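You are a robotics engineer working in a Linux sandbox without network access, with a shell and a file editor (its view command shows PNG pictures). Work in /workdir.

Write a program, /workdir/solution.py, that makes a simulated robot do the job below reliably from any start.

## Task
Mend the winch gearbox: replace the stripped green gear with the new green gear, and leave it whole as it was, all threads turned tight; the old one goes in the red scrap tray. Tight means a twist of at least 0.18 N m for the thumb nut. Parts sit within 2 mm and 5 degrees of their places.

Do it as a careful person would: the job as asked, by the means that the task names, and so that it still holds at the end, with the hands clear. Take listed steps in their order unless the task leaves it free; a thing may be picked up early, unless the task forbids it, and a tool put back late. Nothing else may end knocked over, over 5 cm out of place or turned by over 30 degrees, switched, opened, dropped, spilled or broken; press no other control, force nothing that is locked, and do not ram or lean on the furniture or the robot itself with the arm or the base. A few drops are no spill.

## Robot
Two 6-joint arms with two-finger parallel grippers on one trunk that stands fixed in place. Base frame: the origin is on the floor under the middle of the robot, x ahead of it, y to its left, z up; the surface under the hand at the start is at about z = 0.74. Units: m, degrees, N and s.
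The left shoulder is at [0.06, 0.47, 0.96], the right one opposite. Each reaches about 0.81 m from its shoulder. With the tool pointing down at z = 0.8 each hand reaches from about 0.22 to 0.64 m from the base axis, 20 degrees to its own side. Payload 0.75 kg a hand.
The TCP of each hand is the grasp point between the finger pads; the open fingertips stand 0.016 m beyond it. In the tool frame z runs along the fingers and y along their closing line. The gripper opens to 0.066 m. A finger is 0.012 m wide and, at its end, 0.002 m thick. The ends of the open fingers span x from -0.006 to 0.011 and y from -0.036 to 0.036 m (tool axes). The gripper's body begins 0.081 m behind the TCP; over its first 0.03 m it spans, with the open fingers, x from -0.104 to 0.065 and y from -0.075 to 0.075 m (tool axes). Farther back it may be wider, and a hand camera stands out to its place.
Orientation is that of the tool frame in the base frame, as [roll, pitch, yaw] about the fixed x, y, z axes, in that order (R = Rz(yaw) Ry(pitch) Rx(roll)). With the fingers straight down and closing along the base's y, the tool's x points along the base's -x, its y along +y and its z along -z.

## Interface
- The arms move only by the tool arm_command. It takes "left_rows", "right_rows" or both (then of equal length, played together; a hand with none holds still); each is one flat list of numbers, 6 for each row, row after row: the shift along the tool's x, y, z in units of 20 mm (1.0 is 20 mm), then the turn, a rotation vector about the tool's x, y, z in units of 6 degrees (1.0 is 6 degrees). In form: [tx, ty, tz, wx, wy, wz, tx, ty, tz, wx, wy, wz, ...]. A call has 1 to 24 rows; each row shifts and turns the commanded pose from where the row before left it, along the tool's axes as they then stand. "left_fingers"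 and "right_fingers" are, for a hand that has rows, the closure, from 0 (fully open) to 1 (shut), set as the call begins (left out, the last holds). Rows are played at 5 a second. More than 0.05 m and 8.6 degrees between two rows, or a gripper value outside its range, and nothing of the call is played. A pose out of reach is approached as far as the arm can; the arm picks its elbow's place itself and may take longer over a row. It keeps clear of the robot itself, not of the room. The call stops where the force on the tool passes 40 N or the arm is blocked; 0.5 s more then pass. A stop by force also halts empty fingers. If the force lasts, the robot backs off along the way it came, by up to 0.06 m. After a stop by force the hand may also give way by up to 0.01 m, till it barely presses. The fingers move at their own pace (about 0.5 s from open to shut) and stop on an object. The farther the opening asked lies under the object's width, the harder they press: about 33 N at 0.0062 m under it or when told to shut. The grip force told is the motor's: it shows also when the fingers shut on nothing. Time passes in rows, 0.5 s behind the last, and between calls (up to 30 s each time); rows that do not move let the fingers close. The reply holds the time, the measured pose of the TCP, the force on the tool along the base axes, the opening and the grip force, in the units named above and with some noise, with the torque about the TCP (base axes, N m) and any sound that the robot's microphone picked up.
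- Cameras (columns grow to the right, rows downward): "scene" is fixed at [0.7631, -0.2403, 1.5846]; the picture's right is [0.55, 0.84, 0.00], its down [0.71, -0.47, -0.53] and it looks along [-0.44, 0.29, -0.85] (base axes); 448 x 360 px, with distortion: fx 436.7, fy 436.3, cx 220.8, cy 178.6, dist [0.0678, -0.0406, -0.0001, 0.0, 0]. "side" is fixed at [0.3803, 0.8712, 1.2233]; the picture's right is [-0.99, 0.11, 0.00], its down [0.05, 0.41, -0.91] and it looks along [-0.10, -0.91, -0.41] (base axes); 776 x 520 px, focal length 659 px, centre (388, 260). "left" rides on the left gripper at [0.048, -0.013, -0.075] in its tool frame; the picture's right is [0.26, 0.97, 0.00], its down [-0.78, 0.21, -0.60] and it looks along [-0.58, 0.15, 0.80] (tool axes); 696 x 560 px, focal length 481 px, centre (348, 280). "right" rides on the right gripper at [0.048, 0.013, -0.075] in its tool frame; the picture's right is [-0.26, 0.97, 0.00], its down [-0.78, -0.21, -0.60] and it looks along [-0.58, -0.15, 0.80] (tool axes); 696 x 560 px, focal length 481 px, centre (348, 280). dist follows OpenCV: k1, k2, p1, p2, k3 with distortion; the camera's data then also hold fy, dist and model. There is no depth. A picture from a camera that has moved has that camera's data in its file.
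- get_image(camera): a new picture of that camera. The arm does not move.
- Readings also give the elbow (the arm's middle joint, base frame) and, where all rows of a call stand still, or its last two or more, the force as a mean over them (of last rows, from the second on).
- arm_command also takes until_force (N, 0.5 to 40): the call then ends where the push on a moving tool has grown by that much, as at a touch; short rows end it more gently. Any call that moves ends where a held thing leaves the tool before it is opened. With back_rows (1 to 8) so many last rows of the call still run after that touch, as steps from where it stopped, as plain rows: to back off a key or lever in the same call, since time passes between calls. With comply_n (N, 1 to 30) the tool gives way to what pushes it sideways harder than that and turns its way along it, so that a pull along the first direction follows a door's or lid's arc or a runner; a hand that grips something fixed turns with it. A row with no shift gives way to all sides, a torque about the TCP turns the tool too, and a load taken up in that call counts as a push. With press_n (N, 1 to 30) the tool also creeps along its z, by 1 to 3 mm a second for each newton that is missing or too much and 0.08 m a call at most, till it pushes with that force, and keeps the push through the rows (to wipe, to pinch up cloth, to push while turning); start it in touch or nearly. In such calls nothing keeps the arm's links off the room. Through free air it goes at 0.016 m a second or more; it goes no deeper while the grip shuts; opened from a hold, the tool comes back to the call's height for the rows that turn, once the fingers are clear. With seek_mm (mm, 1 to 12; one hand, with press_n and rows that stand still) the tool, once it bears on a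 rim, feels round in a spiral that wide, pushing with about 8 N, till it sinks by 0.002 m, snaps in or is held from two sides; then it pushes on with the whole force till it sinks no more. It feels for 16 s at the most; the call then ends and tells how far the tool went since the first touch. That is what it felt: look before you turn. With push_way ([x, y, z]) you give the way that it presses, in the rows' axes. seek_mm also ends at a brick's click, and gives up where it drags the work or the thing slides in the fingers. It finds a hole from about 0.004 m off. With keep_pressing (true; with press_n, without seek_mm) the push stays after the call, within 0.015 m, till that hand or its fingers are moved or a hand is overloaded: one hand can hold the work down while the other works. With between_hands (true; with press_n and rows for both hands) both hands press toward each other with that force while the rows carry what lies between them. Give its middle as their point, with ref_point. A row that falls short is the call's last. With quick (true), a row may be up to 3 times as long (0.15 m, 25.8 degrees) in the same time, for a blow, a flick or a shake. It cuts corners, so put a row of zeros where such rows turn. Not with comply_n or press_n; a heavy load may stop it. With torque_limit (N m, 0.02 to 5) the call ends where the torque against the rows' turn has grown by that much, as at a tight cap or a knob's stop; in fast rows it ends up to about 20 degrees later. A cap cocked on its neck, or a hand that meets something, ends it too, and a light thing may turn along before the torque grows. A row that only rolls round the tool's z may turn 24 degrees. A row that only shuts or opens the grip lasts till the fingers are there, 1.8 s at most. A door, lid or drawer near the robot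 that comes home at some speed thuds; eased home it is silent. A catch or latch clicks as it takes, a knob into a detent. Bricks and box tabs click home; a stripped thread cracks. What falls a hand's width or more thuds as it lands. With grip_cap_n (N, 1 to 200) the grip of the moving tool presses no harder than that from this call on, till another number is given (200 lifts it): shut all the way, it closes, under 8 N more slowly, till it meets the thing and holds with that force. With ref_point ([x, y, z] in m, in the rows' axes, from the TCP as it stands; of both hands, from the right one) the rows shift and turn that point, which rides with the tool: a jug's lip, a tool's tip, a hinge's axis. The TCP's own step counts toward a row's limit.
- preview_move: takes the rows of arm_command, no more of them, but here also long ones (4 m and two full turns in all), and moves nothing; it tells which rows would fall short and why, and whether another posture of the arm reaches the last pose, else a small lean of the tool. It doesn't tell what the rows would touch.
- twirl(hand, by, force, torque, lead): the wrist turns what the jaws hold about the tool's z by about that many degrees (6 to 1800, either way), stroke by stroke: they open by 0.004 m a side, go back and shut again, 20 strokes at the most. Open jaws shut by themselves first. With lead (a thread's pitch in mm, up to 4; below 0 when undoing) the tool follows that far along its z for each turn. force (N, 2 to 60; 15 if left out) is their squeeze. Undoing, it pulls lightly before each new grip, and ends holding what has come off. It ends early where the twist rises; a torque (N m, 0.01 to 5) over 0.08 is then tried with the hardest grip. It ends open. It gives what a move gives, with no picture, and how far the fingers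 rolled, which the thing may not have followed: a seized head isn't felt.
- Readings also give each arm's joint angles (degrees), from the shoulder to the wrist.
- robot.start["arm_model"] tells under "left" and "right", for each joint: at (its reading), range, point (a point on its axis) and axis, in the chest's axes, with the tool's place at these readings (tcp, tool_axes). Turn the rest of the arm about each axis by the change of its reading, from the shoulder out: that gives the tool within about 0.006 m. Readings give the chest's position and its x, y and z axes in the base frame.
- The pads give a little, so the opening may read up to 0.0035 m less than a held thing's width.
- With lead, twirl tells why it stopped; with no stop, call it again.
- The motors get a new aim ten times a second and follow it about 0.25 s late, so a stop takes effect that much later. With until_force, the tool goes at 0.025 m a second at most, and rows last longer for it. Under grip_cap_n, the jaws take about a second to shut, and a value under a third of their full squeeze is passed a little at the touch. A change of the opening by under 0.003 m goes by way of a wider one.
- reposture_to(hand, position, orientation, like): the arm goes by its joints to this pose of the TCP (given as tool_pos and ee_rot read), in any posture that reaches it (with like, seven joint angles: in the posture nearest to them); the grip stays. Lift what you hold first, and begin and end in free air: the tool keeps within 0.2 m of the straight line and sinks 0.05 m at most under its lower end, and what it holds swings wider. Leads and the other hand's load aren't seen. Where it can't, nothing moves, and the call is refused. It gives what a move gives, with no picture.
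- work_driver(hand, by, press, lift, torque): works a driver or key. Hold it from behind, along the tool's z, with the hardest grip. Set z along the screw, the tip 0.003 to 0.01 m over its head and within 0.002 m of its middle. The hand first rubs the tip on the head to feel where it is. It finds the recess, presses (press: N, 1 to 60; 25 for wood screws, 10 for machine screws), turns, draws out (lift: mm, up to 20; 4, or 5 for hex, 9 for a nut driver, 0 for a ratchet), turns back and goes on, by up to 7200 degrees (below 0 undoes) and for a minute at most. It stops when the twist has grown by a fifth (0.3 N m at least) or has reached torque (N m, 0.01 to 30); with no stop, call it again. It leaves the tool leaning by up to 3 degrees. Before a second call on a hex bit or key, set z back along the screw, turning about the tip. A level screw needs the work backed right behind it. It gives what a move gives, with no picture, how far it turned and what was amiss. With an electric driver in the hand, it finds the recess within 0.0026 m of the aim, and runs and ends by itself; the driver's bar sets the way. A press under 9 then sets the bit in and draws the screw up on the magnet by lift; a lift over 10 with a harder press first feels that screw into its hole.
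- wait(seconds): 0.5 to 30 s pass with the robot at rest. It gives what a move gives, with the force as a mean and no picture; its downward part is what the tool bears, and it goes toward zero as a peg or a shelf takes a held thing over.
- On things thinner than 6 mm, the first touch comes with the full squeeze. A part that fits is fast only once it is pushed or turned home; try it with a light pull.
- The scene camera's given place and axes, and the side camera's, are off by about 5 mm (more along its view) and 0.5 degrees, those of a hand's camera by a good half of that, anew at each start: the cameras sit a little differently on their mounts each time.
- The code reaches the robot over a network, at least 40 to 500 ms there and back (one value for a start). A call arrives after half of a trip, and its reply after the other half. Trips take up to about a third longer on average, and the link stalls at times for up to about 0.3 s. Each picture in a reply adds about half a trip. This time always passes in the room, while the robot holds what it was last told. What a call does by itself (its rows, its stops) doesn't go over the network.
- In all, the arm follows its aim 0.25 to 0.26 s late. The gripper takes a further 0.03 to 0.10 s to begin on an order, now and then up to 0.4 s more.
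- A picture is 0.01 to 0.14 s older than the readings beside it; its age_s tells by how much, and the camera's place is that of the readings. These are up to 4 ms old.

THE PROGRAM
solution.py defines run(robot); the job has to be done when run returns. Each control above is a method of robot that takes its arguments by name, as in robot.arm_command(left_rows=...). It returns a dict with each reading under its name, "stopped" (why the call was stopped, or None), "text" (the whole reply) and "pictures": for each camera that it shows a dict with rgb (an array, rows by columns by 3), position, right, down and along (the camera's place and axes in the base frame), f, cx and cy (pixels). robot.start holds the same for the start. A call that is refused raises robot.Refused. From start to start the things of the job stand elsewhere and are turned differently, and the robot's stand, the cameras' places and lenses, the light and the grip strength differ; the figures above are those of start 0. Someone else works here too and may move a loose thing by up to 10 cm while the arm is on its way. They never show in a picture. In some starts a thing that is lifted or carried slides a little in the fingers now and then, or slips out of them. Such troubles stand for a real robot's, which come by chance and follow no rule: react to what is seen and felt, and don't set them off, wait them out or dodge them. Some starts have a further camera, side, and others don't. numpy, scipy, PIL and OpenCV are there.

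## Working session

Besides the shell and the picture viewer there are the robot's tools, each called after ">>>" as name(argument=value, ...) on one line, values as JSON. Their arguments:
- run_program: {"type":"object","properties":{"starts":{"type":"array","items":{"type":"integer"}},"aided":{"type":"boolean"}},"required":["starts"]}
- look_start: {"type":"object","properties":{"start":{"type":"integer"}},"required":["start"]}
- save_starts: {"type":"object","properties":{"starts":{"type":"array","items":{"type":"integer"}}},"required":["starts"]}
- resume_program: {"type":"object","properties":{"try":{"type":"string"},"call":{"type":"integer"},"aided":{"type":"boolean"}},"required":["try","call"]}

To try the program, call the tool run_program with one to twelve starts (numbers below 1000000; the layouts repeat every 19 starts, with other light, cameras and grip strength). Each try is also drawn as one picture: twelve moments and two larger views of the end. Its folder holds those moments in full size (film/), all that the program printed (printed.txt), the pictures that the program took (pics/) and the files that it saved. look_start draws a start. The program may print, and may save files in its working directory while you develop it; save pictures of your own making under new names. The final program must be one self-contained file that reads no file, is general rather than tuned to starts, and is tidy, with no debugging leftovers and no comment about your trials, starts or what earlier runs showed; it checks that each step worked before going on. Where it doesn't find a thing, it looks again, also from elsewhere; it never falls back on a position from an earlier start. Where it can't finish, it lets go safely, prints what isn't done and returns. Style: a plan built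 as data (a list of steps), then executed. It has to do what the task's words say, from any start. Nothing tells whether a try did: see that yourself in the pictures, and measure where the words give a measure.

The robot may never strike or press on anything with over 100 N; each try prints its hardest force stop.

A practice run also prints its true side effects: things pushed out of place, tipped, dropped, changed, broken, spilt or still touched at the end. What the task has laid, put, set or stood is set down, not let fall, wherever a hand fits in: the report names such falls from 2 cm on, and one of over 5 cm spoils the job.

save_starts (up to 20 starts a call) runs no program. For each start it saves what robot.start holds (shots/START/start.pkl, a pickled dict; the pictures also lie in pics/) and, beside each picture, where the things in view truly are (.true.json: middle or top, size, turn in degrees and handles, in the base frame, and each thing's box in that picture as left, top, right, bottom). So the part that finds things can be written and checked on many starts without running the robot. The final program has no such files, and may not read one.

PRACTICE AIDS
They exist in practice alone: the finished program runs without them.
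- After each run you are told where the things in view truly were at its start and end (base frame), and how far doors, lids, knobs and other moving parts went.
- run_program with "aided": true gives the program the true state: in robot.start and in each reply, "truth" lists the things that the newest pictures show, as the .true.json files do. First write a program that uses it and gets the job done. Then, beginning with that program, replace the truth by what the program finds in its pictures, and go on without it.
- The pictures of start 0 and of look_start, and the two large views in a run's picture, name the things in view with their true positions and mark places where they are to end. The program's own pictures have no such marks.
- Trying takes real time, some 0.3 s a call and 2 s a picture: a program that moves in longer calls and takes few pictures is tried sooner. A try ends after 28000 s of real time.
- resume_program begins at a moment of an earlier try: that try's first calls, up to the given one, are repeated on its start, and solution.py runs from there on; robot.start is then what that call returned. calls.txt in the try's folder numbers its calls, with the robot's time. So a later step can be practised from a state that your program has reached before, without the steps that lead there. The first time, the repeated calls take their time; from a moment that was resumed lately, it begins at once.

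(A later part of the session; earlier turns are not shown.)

```bash
cd /workdir && wc -l src/* && cat src/10_base.py src/20_shapes.py
```

```text
  121 src/10_base.py
  218 src/20_shapes.py
  285 src/30_vision.py
  124 src/35_find.py
  303 src/40_arm.py
  240 src/50_bench.py
  168 src/60_look.py
  334 src/70_work.py
   50 src/90_plan.py
 1843 total
"""Mends the winch gearbox: swaps the stripped green gear for the new one.

Lengths are in mm and angles in degrees unless said otherwise; poses are 4 x 4 matrices.
The parts are found by fitting their known shapes to the hand cameras' pictures, and each
picture of the gearbox also calibrates the arm that took it.
"""
import copy
import itertools

import cv2
import numpy as np
from scipy.spatial.transform import Rotation

TABLE = 740.0
X, Y, UP = np.eye(3)
DEG = np.pi / 180
TIPS = np.array([0.0, 0.0, 16.0])       # the fingertips in the tool frame


class Trouble(Exception):
    """A step did not work."""


class Moved(Trouble):
    """The gearbox is not where it was thought to be."""


# ---------------------------------------------------------------- poses

def rot(vector):
    return cv2.Rodrigues(np.asarray(vector, float))[0]


def rotvec(matrix):
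    return Rotation.from_matrix(matrix).as_rotvec()


def frame(rotation=np.eye(3), at=(0, 0, 0)):
    pose = np.eye(4)
    pose[:3, :3], pose[:3, 3] = rotation, at
    return pose


def inv(pose):
    return frame(pose[:3, :3].T, -pose[:3, :3].T @ pose[:3, 3])


def apply(pose, points):
    return np.asarray(points, float) @ pose[:3, :3].T + pose[:3, 3]


def upright(at, yaw=0.0):
    return frame(rot(UP * yaw * DEG), at)


def shifted(pose, by):
    return frame(pose[:3, :3], pose[:3, 3] + by)


def twist(six, pivot):
    """The motion that turns about pivot by six[3:] (radians) and shifts by six[:3]."""
    turn = rot(six[3:])
    return frame(turn, pivot - turn @ pivot + six[:3])


def untwist(motion, pivot):
    return np.r_[apply(motion, pivot) - pivot, rotvec(motion[:3, :3])]


def turned(pose, vector, pivot):
    """The pose turned about pivot by a rotation vector in degrees."""
    return twist(np.r_[0, 0, 0, vector * DEG], pivot) @ pose


def unit(vector):
    return vector / (np.linalg.norm(vector, axis=-1, keepdims=True) + 1e-12)


def heading(angle):
    return np.array([np.cos(angle * DEG), np.sin(angle * DEG), 0.0])


def azimuth(vector):
    return np.arctan2(vector[1], vector[0]) / DEG


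def wrap(angle, period=360.0):
    return (angle + period / 2) % period - period / 2


def apart(a, b):
    """The level distance between two poses."""
    return np.linalg.norm((a - b)[:2, 3])


def tilt(pose, way=UP):
    return np.arccos(np.clip(pose[:3, 2] @ way, -1, 1)) / DEG


def levelled(pose):
    """The pose with its z set straight up by the shortest turn."""
    return turned(pose, unit(np.cross(pose[:3, 2], UP)) * tilt(pose), pose[:3, 3])


def hand_down(facing, lean=0.0):
    """Tool axes with the fingers down, the camera looking toward facing, and the tips leaning that way."""
    return rot(UP * facing * DEG) @ rot(-Y * lean * DEG) @ np.diag([-1.0, 1.0, -1.0])


def spread(shift, turn, axes=np.eye(3)):
    """Covariance of a twist from its deviations (mm, degrees) along the given axes."""
    both = np.kron(np.eye(2), axes)
    return both @ np.diag(np.r_[np.ones(3) * shift, np.ones(3) * turn * DEG] ** 2) @ both.T


def lever(offset):
    """Carries a twist to a pivot that lies offset away."""
    carry = np.eye(6)
    carry[:3, 3:] = np.cross(np.eye(3), offset).T
    return carry


# ---------------------------------------------------------------- shapes

class Solid:
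    """An upright prism, with points and outward normals round its outline."""
    hollow = False
    teeth = 0
    flanks = 0

    def __init__(self, centre, size, low, high, top=True, bottom=True):
        self.centre, self.size, self.low, self.high = np.array(centre, float), size, low, high
        self.top, self.bottom = top, bottom

    def span(self, points, eye):
        """The stretch of each ray from a point to the eye that lies between the end faces."""
        way = eye - points
        rise = np.where(np.abs(way[:, 2]) < 1e-9, 1e-9, way[:, 2])
        a, b = (self.low - points[:, 2]) / rise, (self.high - points[:, 2]) / rise
        return (np.maximum(np.minimum(a, b), 0), np.minimum(np.maximum(a, b), 1),
                points[:, :2] - self.centre, way[:, :2] + 1e-9)

    def edges(self, eye):
        """Rows of point, outward normal, tangent and weight for the edges that face the eye."""
        count = len(self.points)
        front = ((eye[:2] - self.points) * self.normals).sum(1) > 0
        normals = np.c_[self.normals, np.zeros(count)]
        tangents = np.cross(UP, normals)
        rows = []
        for height, open_face, wanted in ((self.high, eye[2] > self.high, self.top),
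                                          (self.low, eye[2] < self.low, self.bottom)):
            if self.hollow:
                weight = np.full(count, 1.0 * open_face)
            else:
                weight = np.where(front, 0.5, 1.0) if open_face else 1.0 * front
            rows.append(np.c_[self.points, np.full(count, height), normals, tangents, weight * wanted])
        away = eye[:2] - self.centre
        if self.flanks and np.linalg.norm(away) > 1.5 * self.size:
            for side in (-1, 1):
                normal = heading(azimuth(away) + side * np.arccos(self.size / np.linalg.norm(away)) / DEG)
                for share in (np.arange(self.flanks) + 0.5) / self.flanks:
                    height = self.low + share * (self.high - self.low)
                    rows.append(np.r_[self.centre + self.size * normal[:2], height, normal, UP, 1.0][None])
        return np.vstack(rows)

    def corners(self):
        return np.vstack([np.c_[self.points, np.full(len(self.points), z)] for z in (self.low, self.high)])


class Round(Solid):
    def __init__(self, centre, radius, low, high, **edges):
        super().__init__(centre, radius, low, high, **edges)
        angles = np.linspace(0, 2 * np.pi, int(10 + 2.5 * radius), endpoint=False)
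        self.normals = np.c_[np.cos(angles), np.sin(angles)]
        self.points = self.centre + radius * self.normals
        self.flanks = int((high - low) / 2.5)

    def gap(self, points):
        return np.linalg.norm(points[:, :2] - self.centre, axis=1) - self.size

    def hides(self, points, eye):
        first, last, start, way = self.span(points, eye)
        nearest = np.clip(-(start * way).sum(1) / (way * way).sum(1), first, last)
        return (last > first) & (np.linalg.norm(start + nearest[:, None] * way, axis=1) < self.size)


class Hole(Round):
    hollow = True

    def __init__(self, centre, radius, low, high):
        super().__init__(centre, radius, low - 0.3, high + 0.01)
        self.flanks = 0

    def hides(self, points, eye):
        return np.zeros(len(points), bool)


class Block(Solid):
    def __init__(self, centre, half, low, high, **edges):
        super().__init__(centre, np.array(half, float), low, high, **edges)
        points, normals = [], []
        for normal in np.vstack([np.eye(2), -np.eye(2)]):
            along = np.abs(normal[::-1])
            reach = max(along @ self.size - 3, 0)
            for offset in np.linspace(-reach, reach, int(reach / 1.8) + 2):
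                points.append(self.centre + normal * self.size + offset * along)
                normals.append(normal)
        self.points, self.normals = np.array(points), np.array(normals)

    def gap(self, points):
        return (np.abs(points[:, :2] - self.centre) - self.size).max(1)

    def hides(self, points, eye):
        first, last, start, way = self.span(points, eye)
        a, b = (-self.size - start) / way, (self.size - start) / way
        return np.maximum(first, np.minimum(a, b).max(1)) < np.minimum(last, np.maximum(a, b).min(1))


class Toothed(Round):
    """A spur gear; phase is the angle of a tooth."""
    PROFILES = {26: ((23.5, 1.8), (26.0, 1.42), (27.9, 0.55)), 10: ((7.7, 1.35), (9.8, 1.55), (11.8, 0.6))}

    def __init__(self, centre, teeth, low, high, phase, worn=(0, 0)):
        super().__init__(centre, self.PROFILES[teeth][-1][0], low, high)
        self.teeth, self.worn, self.flanks = teeth, worn, 0
        self.set_phase(phase)

    def set_phase(self, phase):
        self.phase = phase
        radii, halves = np.array(self.PROFILES[self.teeth]).T
        radii, halves = np.r_[radii, radii[::-1]], np.r_[-halves, halves[::-1]]
        middles = wrap(phase + np.arange(self.teeth) * 360 / self.teeth)[:, None]
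        left = np.where((self.worn[0] < middles) & (middles < self.worn[1]), 0.2, 1.0)
        self.angles = (middles * DEG + np.arcsin(halves / radii)).ravel()
        self.radii = (radii[0] + (radii - radii[0]) * left).ravel()
        outline = np.c_[np.cos(self.angles), np.sin(self.angles)] * self.radii[:, None]
        sides = np.roll(outline, -1, 0) - outline
        self.points = self.centre + outline + sides / 2
        self.normals = unit(np.c_[sides[:, 1], -sides[:, 0]])

    def hides(self, points, eye):
        hit = super().hides(points, eye)
        if hit.any():
            first, last, start, way = self.span(points[hit], eye)
            shares = first[:, None] + (last - first)[:, None] * np.linspace(0, 1, 10)
            path = start[:, None] + shares[..., None] * way[:, None]
            rim = np.interp(np.arctan2(path[..., 1], path[..., 0]), self.angles, self.radii, period=2 * np.pi)
            hit[hit] = (np.linalg.norm(path, axis=2) < rim).any(1)
        return hit


class Part:
    """A rigid thing whose origin is the middle of its underside.

    seat is its place in the gearbox and post the height of the axle or stud that it goes on. The fingers take it
    where it is width wide, bite deep. place is its pose in the hand, in the gearbox or else in the room.
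    """

    def __init__(self, name, solids, seat=None, post=0.0, width=0.0, bite=0.0, colour=None):
        self.name, self.solids, self.post, self.width, self.bite, self.colour = name, solids, post, width, bite, colour
        self.corners = np.vstack([solid.corners() for solid in solids])
        self.height = self.corners[:, 2].max()
        self.length, self.radius = self.corners[:, :2].max(0)
        self.round = self.length < 2 * self.radius
        self.toothed = any(solid.teeth for solid in solids)
        self.worn = any(solid.teeth and solid.worn[0] < solid.worn[1] for solid in solids)
        self.yaws = range(0, 360, 15 if self.round else 180)
        self.seat = self.place = None if seat is None else frame(at=seat)
        self.mounted, self.hand = seat is not None, None

    def grip(self, yaw, lean):
        """The tool's pose in the part's frame."""
        rotation, sine = hand_down(yaw, lean), np.sin(lean * DEG)
        return frame(rotation, UP * (self.height - self.bite + 3 * sine) - rotation @ (TIPS + 8 * sine * X))

    def gap(self, points):
        """How far points of the part's frame stay above or beside it."""
        return np.min([np.maximum(s.gap(points), points[:, 2] - s.high) for s in self.solids if not s.hollow], 0)


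def make_parts():
    """The gearbox as it stands at first, and what is round it; x runs along the bar toward the drum."""
    mid, axle_top, stud_top, mesh = (0, 0), 83.4, 93.3, 180 / 26

    def pin(x, radius, low, high):
        return [Round((x, 0), radius, low, high - 0.8, top=False, bottom=False),
                Round((x, 0), radius - 0.5, high - 0.8, high, bottom=False)]

    def green(name, worn):
        solids = [Toothed(mid, 26, 0.5, 8, mesh, worn), Toothed(mid, 10, 8, 16.8, 0),
                  Round(mid, 6.5, 16.8, 34), Hole(mid, 3.1, 0, 34)]
        return Part(name, solids, (18, 0, 43), axle_top, 13, 12, "green")

    def nut(name, x):
        solids = [Round(mid, 13.5, 0.3, 12.1), Hole(mid, 4.2, 0, 12.1)]
        return Part(name, solids, (x, 0, 86), stud_top, 27, 7.5, "black")

    case = [Block(mid, (114.5, 39.6), 6, 30.5, bottom=False),
            Toothed((-18, 0), 26, 34.5, 42, mesh), Toothed((-18, 0), 10, 42, 50.8, 0),
            Round((-18, 0), 6.5, 50.8, 77), Toothed((-54, 0), 10, 35, 42, 0), Round((-54, 0), 3, 42, 44)]
    for end in (-1, 1):
        case += [Round((100 * end, 0), 7.5, 30.5, 78.2)] + pin(100 * end, 3.5, 78.2, stud_top)
        case += [Round((104.5 * end, 29.8 * side), 3.1, 30.5, 33.3, bottom=False) for side in (-1, 1)]
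    for x, shoulder in ((18, 43.4), (54, 52.3)):
        case += [Round((x, 0), 6.2, 30.5, shoulder)] + pin(x, 2.6, shoulder, axle_top)
    case += pin(-18, 2.6, 77, axle_top)
    drum = [Toothed(mid, 26, 0.5, 8, mesh), Round(mid, 13.9, 8, 23, top=False),
            Round(mid, 15, 23, 25), Hole(mid, 3.1, 0, 25)]
    bar = [Block(mid, (112, 10.05), 0.3, 8)] + [Hole((x, 0), 3.3, 0, 8) for x in (-54, -18, 18, 54)]
    bar += [Hole((x, 0), 3.95, 0, 8) for x in (-100, 100)]
    walls = [Block(58 * way, 60 - 58 * np.abs(way), 0, 30) for way in np.vstack([np.eye(2), -np.eye(2)])]
    parts = {part.name: part for part in (
        Part("case", case, (0, 0, 0)), nut("drum-end nut", 100), nut("motor-end nut", -100),
        Part("bridge bar", bar, (0, 0, 78), stud_top, 20, 6.5),
        Part("drum gear", drum, (54, 0, 52), axle_top, 28, 11, "blue"),
        green("stripped gear", (-150, -45)), green("new gear", (0, 0)),
        Part("scrap tray", walls, colour="red"), Part("robot's stand", [Block(mid, (182, 570), 0, 102)]))}
    parts["new gear"].mounted, parts["new gear"].place = False, None
    parts["robot's stand"].place = frame(at=UP * TABLE)
    return parts


def finger_corners(side, opening):
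    """Corners of a finger in the tool frame, at its tip and 46 mm behind: inner -x, inner +x, outer +x, outer -x."""
    tip = [(-1.6, 0, 16), (8.3, 0, 16), (8.3, 2.05, 16), (-1.6, 2.05, 16)]
    root = [(-18.2, 4.5, -30), (17.5, 4.5, -30), (17.5, 22.05, -30), (-18.2, 22.05, -30)]
    return (np.array([tip, root]) + Y * opening / 2) * (1, side, 1)


def hand_points(opening):
    """Points on the fingers and under the gripper's body and camera, in the tool frame."""
    points = [(x, y, -81) for x in np.linspace(-104, 65, 8) for y in np.linspace(-75, 75, 7)]
    points += [(x, y, -62) for x in (30, 50, 70) for y in (-35, -12, 12, 35)]
    for side in (-1, 1):
        tip, root = finger_corners(side, opening)
        for share in np.linspace(0, 1.5, 7):
            corners = tip + share * (root - tip)
            points += [*corners, *(corners + np.roll(corners, 1, 0)) / 2]
    return np.array(points)
```

```bash
cd /workdir && cat src/30_vision.py src/35_find.py
```

```text
# ---------------------------------------------------------------- pictures

def edge_field(tones, valid):
    """The direction of the edges at each pixel, as the cosine and sine of twice its angle."""
    gx, gy = (cv2.Sobel(tones, -1, 1 - k, k) / 8 for k in (0, 1))
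    xx, yy, xy = (gx * gx).sum(2), (gy * gy).sum(2), (gx * gy).sum(2)
    return (np.dstack([xx - yy, 2 * xy]) * (valid / (xx + yy + 0.035 ** 2))[..., None]).astype(np.float32)


def edge_stencil(pixels, normals, size):
    """The like of edge_field for edge points of a shape."""
    stencil, cells = np.zeros((size[1], size[0], 2), np.float32), np.round(pixels).astype(int)
    np.add.at(stencil, (cells[:, 1], cells[:, 0]),
              np.c_[normals[:, 0] ** 2 - normals[:, 1] ** 2, 2 * normals[:, 0] * normals[:, 1]] / len(cells))
    return cv2.GaussianBlur(stencil, (0, 0), 0.8)


class View:
    """A picture with its camera's pose; free marks the pixels that the fingers do not cover."""
    HUES = {"red": (-22, 9), "orange": (10, 36), "green": (85, 168), "blue": (205, 245)}

    def __init__(self, picture):
        self.rgb = np.ascontiguousarray(picture["rgb"])
        self.height, self.width = self.rgb.shape[:2]
        self.focal = np.array([picture["f"], picture.get("fy", picture["f"])])
        self.middle = np.array([picture["cx"], picture["cy"]]) - 0.5
        self.dist = np.asarray(picture.get("dist", np.zeros(5)), float)
        axes = Rotation.from_matrix(np.c_[picture["right"], picture["down"], picture["along"]]).as_matrix()
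        self.pose = frame(axes, 1000 * np.asarray(picture["position"]))
        self.smooth = cv2.GaussianBlur(self.rgb.astype(np.float32), (0, 0), 0.9)
        mix = np.array([[1 / 3, 1 / 3, 1 / 3], [1.2, -1.2, 0], [-0.5, -0.5, 1]], np.float32)
        self.tones = cv2.transform(np.log(self.smooth + 18), mix)
        self.slopes = [cv2.Sobel(self.tones, -1, 1 - k, k) / 8 for k in (0, 1)]
        self.free = np.ones((self.height, self.width), np.uint8)
        self.field = None

    def pixels(self, points):
        """Pixels of points that are given in the camera's frame."""
        flat = points[..., :2] / np.maximum(points[..., 2:], 1.0)
        if self.dist.any():
            square = np.minimum((flat ** 2).sum(-1, keepdims=True), 1.0)
            flat = flat * (1 + square * (self.dist[0] + square * (self.dist[1] + square * self.dist[4])))
        return flat * self.focal + self.middle

    def on_plane(self, pixel, height):
        """The point at that height which the pixel shows."""
        way = self.pose[:3, :3] @ np.r_[(pixel - self.middle) / self.focal, 1]
        return self.pose[:3, 3] + way * (height - self.pose[2, 3]) / min(way[2], -0.05)

    def shows(self, pixels):
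        cells = np.round(pixels).astype(int)
        inside = ((cells > 3) & (cells < (self.width - 4, self.height - 4))).all(-1)
        inside[inside] = self.free[cells[inside][:, 1], cells[inside][:, 0]] > 0
        return inside

    def cover(self, points):
        """Marks the hull of these points of the camera's frame as not free."""
        hull = cv2.convexHull(np.clip(self.pixels(points), -4000, 4000).astype(np.int32))
        cv2.fillConvexPoly(self.free, hull, 0)

    def mask_fingers(self, tool_in_camera, opening):
        for side in (-1, 1):
            tip, root = finger_corners(side, opening)
            self.cover(apply(tool_in_camera, np.vstack([tip, root, root + 0.45 * (root - tip)])))
            knuckle = [(x, side * (opening / 2 + y), z) for x, z in ((-24, -35), (26, -37), (-24, -62), (29, -62))
                       for y in (7, 45)]
            self.cover(apply(tool_in_camera, knuckle))
        self.free = cv2.erode(self.free, np.ones((9, 9), np.uint8))

    def colour(self, name):
        """The pixels of that colour; black is what is much darker than the table."""
        if name == "black":
            grey = self.smooth.mean(2)
            laid, seen = self.from_above(grey, np.arange(300.0, 520, 8), np.arange(-600.0, 600, 8), TABLE)
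            return (grey < 0.62 * np.percentile(laid[seen] if seen.any() else grey, 60)) & (self.free > 0)
        hue, saturation, value = cv2.split(cv2.cvtColor(self.smooth / 255, cv2.COLOR_RGB2HSV))
        low, high = self.HUES[name]
        least = 0.28 if name == "green" else 0.45
        return ((hue - low) % 360 < high - low) & (saturation > least) & (value > 0.09) & (self.free > 0)

    def from_above(self, image, xs, ys, height):
        """The image laid out on a level grid (rows along x), and which cells the picture shows."""
        grid = np.stack(np.broadcast_arrays(xs[:, None], ys[None], height), -1)
        points = apply(inv(self.pose), grid)
        pixels = self.pixels(points)
        seen = self.shows(pixels) & (points[..., 2] > 20)
        return cv2.remap(image.astype(np.float32), pixels.astype(np.float32), None, cv2.INTER_LINEAR), seen

    def edge_strength(self, pixels, normals):
        """The slope across the wanted direction at rows of pixels, and how much it is an edge of that direction."""
        along_x, along_y = (cv2.remap(s, pixels.astype(np.float32), None, cv2.INTER_LINEAR) for s in self.slopes)
        a, b = normals[:, None, None, 0], normals[:, None, None, 1]
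        across = np.linalg.norm(along_x * a + along_y * b, axis=2)
        aside = np.linalg.norm(along_x * b - along_y * a, axis=2)
        return across, across ** 2 / (across ** 2 + 3 * aside ** 2 + 1e-9) * across / (across + 0.03)

    def find_edges(self, pixels, normals, reach):
        """How far along each normal the likeliest edge lies, and how clear it is."""
        step = 0.5 if reach < 2.4 else 1.0
        offsets = np.arange(-max(3, int(2.5 * reach)), max(3, int(2.5 * reach)) + 0.01, step)
        slope, clear = self.edge_strength(pixels[:, None] + offsets[:, None] * normals[:, None], normals)
        clear[:, [0, -1]] = 0
        clear[:, 1:-1] *= (slope[:, 1:-1] >= slope[:, :-2]) & (slope[:, 1:-1] > slope[:, 2:])
        best = np.clip((clear * np.exp(-0.5 * (offsets / reach) ** 2)).argmax(1), 1, len(offsets) - 2)
        row = np.arange(len(pixels))
        before, at, after = slope[row, best - 1], slope[row, best], slope[row, best + 1]
        fine = np.clip(0.5 * (before - after) / np.minimum(before - 2 * at + after, -1e-9), -1, 1)
        return offsets[best] + step * fine, clear[row, best]

    def best_shift(self, pixels, normals, reach):
        """The shift of at most reach pixels that lays these edges best on the picture's, and its score."""
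        if self.field is None:
            self.field = edge_field(cv2.GaussianBlur(self.tones, (0, 0), 1.4)[::2, ::2], self.free[::2, ::2])
        cells, half = np.round(pixels / 2).astype(int), int(reach / 2) + 1
        low, high = cells.min(0) - 2, cells.max(0) + 3
        move = np.array([[1.0, 0, half - low[0]], [0, 1.0, half - low[1]]])
        window = cv2.warpAffine(self.field, move, tuple(int(n) for n in high - low + 2 * half))
        match = cv2.matchTemplate(window, edge_stencil(cells - low, normals, high - low), cv2.TM_CCORR)
        _, score, _, corner = cv2.minMaxLoc(match)
        return 2.0 * (np.array(corner) - half), score


class Fit:
    """Lays the edges of parts on a picture by one rigid motion.

    group and others are lists of (part, pose in the camera's frame); the others only hide things.
    doubt is the covariance of the motion about pivot, in the camera's frame.
    """

    def __init__(self, view, group, others, pivot, doubt):
        self.view, self.group, self.others, self.pivot, self.doubt = view, group, others, pivot, doubt
        self.motion, self.score, self.count, self.information = np.eye(4), 0.0, 0, np.zeros((6, 6))

    def hidden(self, points, motion, skip=None):
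        hit = np.zeros(len(points), bool)
        for part, pose in [(part, motion @ pose) for part, pose in self.group] + self.others:
            back = inv(pose)
            local = apply(back, points)
            for solid in part.solids:
                if solid is not skip:
                    hit |= solid.hides(local, back[:3, 3])
        return hit

    def in_view(self, rows, pose, motion, skip=None):
        """Points, tangents and weights of these edge rows, and which of them can be seen."""
        points = apply(pose, rows[:, :3])
        seen = (rows[:, 9] > 0) & (points[:, 2] > 20) & self.view.shows(self.view.pixels(points))
        lifted = points[seen] + 0.25 * rows[seen, 3:6] @ pose[:3, :3].T - 0.1 * unit(points[seen])
        seen[seen] = ~self.hidden(lifted, motion, skip)
        return np.c_[points, rows[:, 6:9] @ pose[:3, :3].T, rows[:, 9]], seen

    def samples(self, motion, teeth=True):
        found = []
        for part, pose in self.group:
            pose = motion @ pose
            rows = np.vstack([s.edges(inv(pose)[:3, 3]) for s in part.solids if teeth or not s.teeth])
            rows, seen = self.in_view(rows, pose, motion)
            found.append(rows[seen])
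        return np.vstack(found)

    def project(self, samples, motion=np.eye(4)):
        points = apply(motion, samples[:, :3])
        pixels = self.view.pixels(points)
        along = unit(self.view.pixels(points + 0.1 * samples[:, 3:6] @ motion[:3, :3].T) - pixels)
        return points, pixels, np.c_[along[:, 1], -along[:, 0]]

    def sensitivity(self, points, directions):
        """Pixels moved along the directions for each unit of twist."""
        depth = points[:, 2:]
        shift = self.view.focal[0] * np.c_[directions, -(directions * points[:, :2] / depth).sum(1)] / depth
        return np.c_[shift, np.cross(points - self.pivot, shift)]

    def guesses(self, teeth):
        """The best few motions of a coarse search over the doubt."""
        samples = self.samples(self.motion, teeth)
        if len(samples) < 15:
            return []
        root = np.linalg.cholesky(self.doubt)
        flow = np.stack([self.sensitivity(samples[:, :3], np.tile(way, (len(samples), 1))) @ root for way in np.eye(2)])
        mean = flow.mean(1)
        slide = np.linalg.pinv(mean)
        rest = (flow @ (np.eye(6) - slide @ mean)).reshape(-1, 6) / np.sqrt(len(samples))
        _, sizes, modes = np.linalg.svd(rest, full_matrices=False)
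        steps = [min(int(2.2 * size / 3.5 + 0.4), most) for size, most in zip(sizes, (4, 3, 1))]
        reach = min(3 * np.linalg.norm(mean, 2) + 3, 130)
        found = []
        for place in itertools.product(*[np.linspace(-2, 2, 2 * n + 1) if n else [0] for n in steps]):
            six = np.array(place) @ modes[:3]
            _, pixels, normals = self.project(samples, twist(root @ six, self.pivot))
            shift, score = self.view.best_shift(pixels, normals, reach)
            six = six + slide @ shift
            found.append((score * np.exp(-0.01 * six @ six), twist(root @ six, self.pivot) @ self.motion))
        return [motion for _, motion in sorted(found, key=lambda item: -item[0])[:3]]

    def refine(self, motion, reaches=(3, 2.2, 1.6, 1.3, 1, 1), teeth=True):
        """Gives the score, the motion, the number of edge points and their information matrix."""
        prior = np.linalg.inv(self.doubt)
        for turn, reach in enumerate(reaches):
            if turn % 3 == 0:
                samples, base = self.samples(motion, teeth), inv(motion)
                if len(samples) < 15:
                    return 0.0, motion, 0, np.zeros((6, 6))
            points, pixels, normals = self.project(samples, motion @ base)
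            offsets, clear = self.view.find_edges(pixels, normals, 1.3 * reach)
            slopes, so_far, step = self.sensitivity(points, normals), untwist(motion, self.pivot), np.zeros(6)
            for _ in range(4):
                weights = clear ** 2 * samples[:, 6] / (1 + ((offsets - slopes @ step) / (0.8 * reach)) ** 2) ** 2
                information = (slopes.T * weights) @ slopes
                step = np.linalg.solve(information + prior, (slopes.T * weights) @ offsets - prior @ so_far)
            motion = twist(step, self.pivot) @ motion
        score = np.average(clear * np.exp(-0.5 * offsets ** 2), weights=samples[:, 6])
        return score, motion, len(samples), information

    def turn_teeth(self, motion):
        """Sets the phase of each toothed solid of the group to what the picture shows."""
        for part, pose in self.group:
            pose = motion @ pose
            for solid in (solid for solid in part.solids if solid.teeth):
                phases, rows, trial = solid.phase + np.arange(-6, 6) * 30 / solid.teeth, [], copy.copy(solid)
                for phase in phases:
                    trial.set_phase(phase)
                    rows.append(trial.edges(inv(pose)[:3, 3])[:len(trial.points)])
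                samples, seen = self.in_view(np.vstack(rows), pose, motion, solid)
                if seen.sum() < 14 * len(phases):
                    continue
                _, pixels, normals = self.project(samples[seen])
                offsets, clear = self.view.find_edges(pixels, normals, 1.5)
                scores = np.zeros(len(seen))
                scores[seen] = clear * np.exp(-0.5 * (offsets / 1.5) ** 2)
                scores = scores.reshape(len(phases), -1).sum(1) / (seen.reshape(len(phases), -1).sum(1) + 5)
                best = scores.argmax()
                before, at, after = scores[best - 1], scores[best], scores[(best + 1) % len(phases)]
                solid.set_phase(phases[best] + 0.5 * (before - after) / min(before - 2 * at + after, -1e-9)
                                * 30 / solid.teeth)

    def run(self, search=True, teeth=True):
        """Fits the group; with teeth false, the coarse search does not rely on the gears' phases."""
        starts = [self.motion] + (self.guesses(teeth) if search else [])
        tried = [self.refine(motion, teeth=teeth) for motion in starts]
        prior = np.linalg.inv(self.doubt)
        sixes = [untwist(result[1], self.pivot) for result in tried]
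        best = np.argmax([result[0] * np.exp(-0.004 * six @ prior @ six) for result, six in zip(tried, sixes)])
        self.turn_teeth(tried[best][1])
        self.score, self.motion, self.count, self.information = self.refine(tried[best][1], (2, 1.5, 1.2, 1, 1))
        return self


def fit_fingers(view, tool_in_camera, opening):
    """The twist of the tool in its own frame that lays the fingers' outlines on the picture, with its information."""
    rows = []
    for side in (-1, 1):
        tip, root = finger_corners(side, opening)
        for a, b, out, shares in ((tip[0], tip[1], UP, np.linspace(0.15, 0.85, 12)),
                                  (tip[0], root[0], -X, np.linspace(0.04, 0.75, 24)),
                                  (tip[2], root[2], side * Y, np.linspace(0.04, 0.75, 24))):
            rows += [np.r_[a + share * (b - a), unit(b - a), out] for share in shares]
    rows, grey = np.array(rows), view.smooth.mean(2)
    prior, six = np.linalg.inv(spread(3.0, 0.3)), np.zeros(6)

    def pixels_at(motion, offset=0.0):
        return view.pixels(apply(tool_in_camera @ twist(motion, np.zeros(3)), rows[:, :3] + offset))

    for reach in (45, 32, 22, 14, 8, 5, 4):
        pixels = pixels_at(six)
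        along = unit(pixels_at(six, 0.1 * rows[:, 3:6]) - pixels)
        normals = np.c_[along[:, 1], -along[:, 0]]
        normals *= np.sign(((pixels_at(six, 0.1 * rows[:, 6:]) - pixels) * normals).sum(1))[:, None]
        offsets = np.arange(-reach, reach + 0.1, 0.5)
        path = (pixels[:, None] + offsets[:, None] * normals[:, None]).astype(np.float32)
        level = cv2.remap(grey, path, None, cv2.INTER_LINEAR, borderMode=cv2.BORDER_REPLICATE)
        rise = 2 * np.gradient(level, axis=1)
        peaks = (rise >= np.roll(rise, 1, 1)) & (rise > np.roll(rise, -1, 1))
        merit = peaks * rise / (np.maximum.accumulate(level, 1) + 10) * np.exp(-0.5 * (offsets / reach) ** 2)
        best, row = np.clip(merit.argmax(1), 1, len(offsets) - 2), np.arange(len(rows))
        before, at, after = rise[row, best - 1], rise[row, best], rise[row, best + 1]
        found = offsets[best] + np.clip(0.25 * (before - after) / np.minimum(before - 2 * at + after, -1e-9), -0.5, 0.5)
        slopes = np.array([((pixels_at(six + 1e-4 * way) - pixels) * normals).sum(1) / 1e-4 for way in np.eye(6)]).T
        step = np.zeros(6)
        for scale in (1.0, 0.5, 0.25, 0.2):
            weights = (at > 2.5) * view.shows(pixels) / (1 + ((found - slopes @ step) / (scale * reach)) ** 2) ** 2
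            information = (slopes.T * weights) @ slopes / 4
            step = np.linalg.solve(information + prior, (slopes.T * weights) @ found / 4 - prior @ six)
        six = six + step
    return six, information, weights.mean()

# ---------------------------------------------------------------- finding things anywhere in a picture

GRID_X, GRID_Y = np.arange(180.0, 700, 4), np.arange(-760.0, 760, 4)
GRID = np.stack(np.broadcast_arrays(GRID_X[:, None], GRID_Y[None], TABLE), -1)


def ring(x, radius, height, count=8):
    return [np.array([x, 0, height]) + radius * heading(angle) for angle in np.arange(count) * 360 / count]


def blobs(view, colour, height):
    """The patches of a colour on the table as (middle, area in mm2), the largest first."""
    laid, seen = view.from_above(view.colour(colour), GRID_X, GRID_Y, height)
    mask = cv2.morphologyEx(((laid > 0.4) & seen).astype(np.uint8), cv2.MORPH_CLOSE, np.ones((3, 3), np.uint8))
    _, _, sizes, middles = cv2.connectedComponentsWithStats(mask)
    found = [(np.array([GRID_X[0] + 4 * row, GRID_Y[0] + 4 * column, height]), 16.0 * size[4])
             for size, (column, row) in zip(sizes[1:], middles[1:])]
    return sorted(found, key=lambda blob: -blob[1])


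def best_place(view, probes, anchors, reach, yaws):
    """The upright pose near an anchor that suits the probes best, and its score.

    A probe is (image, points, weight): the image is read where the points fall, and is neutral where they are unseen.
    """
    def scores(places, yaws):
        total = np.zeros((len(yaws), len(places)))
        back = inv(view.pose)
        for image, points, weight in probes:
            turned = np.array([apply(upright((0, 0, 0), yaw), points) for yaw in yaws])
            pixels = view.pixels(apply(back, turned[:, None] + places[None, :, None]))
            cells = np.clip(np.round(pixels).astype(int), 0, (view.width - 1, view.height - 1))
            total += weight * np.where(view.shows(pixels), image[cells[..., 1], cells[..., 0]], 0.3).mean(2)
        return total

    best = (-np.inf, None)
    for anchor in anchors:
        place, around, span = np.r_[anchor[:2], TABLE], np.array(yaws, float), reach
        for turns in (np.arange(-6, 6.1, 1.5), np.arange(-2, 2.1, 0.5), None):
            steps = np.linspace(-span, span, 9)
            places = place + np.array([(x, y, 0) for x in steps for y in steps])
            total = scores(places, around)
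            row, column = np.unravel_index(total.argmax(), total.shape)
            place, yaw, span = places[column], around[row], span / 3
            around = None if turns is None else yaw + turns
        best = max(best, (total.max(), upright(place, yaw)), key=lambda item: item[0])
    return best


def find_gearbox(view, parts):
    """The gearbox's pose by its coloured gears on the dark case, or None."""
    def soft(mask):
        return cv2.GaussianBlur(mask.astype(np.float32), (0, 0), 1.2)

    gears = [("orange", -18, 42)] + [(part.colour, part.seat[0, 3], part.seat[2, 3] + 8) for part in parts
                                     if part.mounted and part.colour and part.toothed]
    probes = [(soft(view.colour(colour)), ring(x + 18, 21, height) + ring(x + 18, 12, height), 2 / len(gears))
              for colour, x, height in gears]
    dark = soft(view.colour("black"))
    inside = [(x + 18, y, 30) for x in (-108, -90, -70, 90, 108) for y in (-33, -24, 24, 33)]
    outside = [(x + 18, y, 15) for x in (-105, -70, 0, 70, 105) for y in (-54, 54)]
    outside += [(x + 18, y, 15) for x in (-130, 130) for y in (-30, 0, 30)]
    probes += [(dark, inside, 1.0), (dark, outside, -0.7)]
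    anchors = [middle for middle, area in blobs(view, "orange", TABLE + 48) if 150 < area < 6000][:6]
    score, pose = best_place(view, probes, anchors, 24, range(0, 360, 9))
    say("find gearbox", score)
    return pose @ frame(at=18 * X) if score > 0.8 else None


def find_tray(view):
    """The poses at which the red scrap tray may stand."""
    red = cv2.GaussianBlur(view.colour("red").astype(np.float32), (0, 0), 1.5)

    def square(half, height):
        return [apply(upright((0, 0, 0), yaw), (half, along, height))
                for yaw in range(0, 360, 90) for along in (-42, -21, 0, 21, 42)]

    probes = [(red, square(55, 29) + square(52, 3) + square(30, 4), 1.0), (red, square(68, 15) + square(76, 15), -1.0)]
    anchors = [middle for middle, area in blobs(view, "red", TABLE + 15) if area > 3000][:3]
    found = [best_place(view, probes, [anchor], 54, range(0, 90, 9)) for anchor in anchors]
    say("find tray", [score for score, _ in found])
    return [pose for score, pose in found if score > 0.2]


def find_bar(view, bar):
    """The few poses at which the outline of the bar's top suits the picture best."""
    xs, ys = np.arange(100.0, 720, 2), np.arange(-800.0, 800, 2)
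    tones, seen = view.from_above(view.tones, xs, ys, TABLE + bar.height)
    top, left, rows, columns = np.array(cv2.boundingRect(seen.astype(np.uint8)))[[1, 0, 3, 2]]
    field = cv2.copyMakeBorder(edge_field(tones, seen)[top:top + rows, left:left + columns], *[60] * 4, 0)
    outline = np.vstack([np.c_[solid.points, solid.normals] for solid in bar.solids])
    found = []
    for yaw in np.arange(0, 180, 2.0):
        turn = rot(UP * yaw * DEG)[1::-1, :2]
        stencil = edge_stencil(outline[:, :2] @ turn.T / 2 + 60, outline[:, 2:] @ turn.T, (121, 121))
        _, score, _, (column, row) = cv2.minMaxLoc(cv2.matchTemplate(field, stencil, cv2.TM_CCORR))
        found.append((score, upright((xs[top + row], ys[left + column], TABLE), yaw)))
    poses = []
    for _, pose in sorted(found, key=lambda item: -item[0]):
        if all(np.abs(apply(inv(other) @ pose, [(-60, 0, 0), (60, 0, 0)])[:, 1]).max() > 12 for other in poses):
            poses.append(pose)
    return poses[:4]


def find_table_edge(view, before):
    """Where the table ends toward the robot, given that it reaches at least to x = before."""
    xs = np.arange(max(before, 240.0), 224, -4)
    tones, seen = view.from_above(view.tones, xs, GRID_Y, TABLE)
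    steps = [np.linalg.norm(np.median(step[both], 0)) if both.any() else 1.0
             for step, both in zip(tones[2:] - tones[:-2], seen[2:] & seen[:-2])]
    return xs[np.argmax(np.array(steps) >= 0.7 * max(steps))]


def bare_table(view):
    """Which cells of the grid look like bare table, and which the picture shows at all."""
    tones, seen = view.from_above(cv2.GaussianBlur(view.tones, (0, 0), view.width / 500), GRID_X, GRID_Y, TABLE)
    seen = cv2.erode(seen.astype(np.uint8), np.ones((3, 3))) > 0
    strip = seen & (GRID[..., 0] > 300) & (GRID[..., 0] < 520)
    if not strip.any():
        return strip, strip
    off = tones - np.percentile(tones[strip], (60,), axis=0) * (1, 0, 0) - np.median(tones[strip], 0) * (0, 1, 1)
    slope = np.sqrt(sum(cv2.Sobel(tones, -1, 1 - k, k) ** 2 for k in (0, 1)).sum(2)) / 8
    return (off[..., 0] > -0.5) & (np.linalg.norm(off[..., 1:], axis=2) < 0.13) & (slope < 0.06), seen
```

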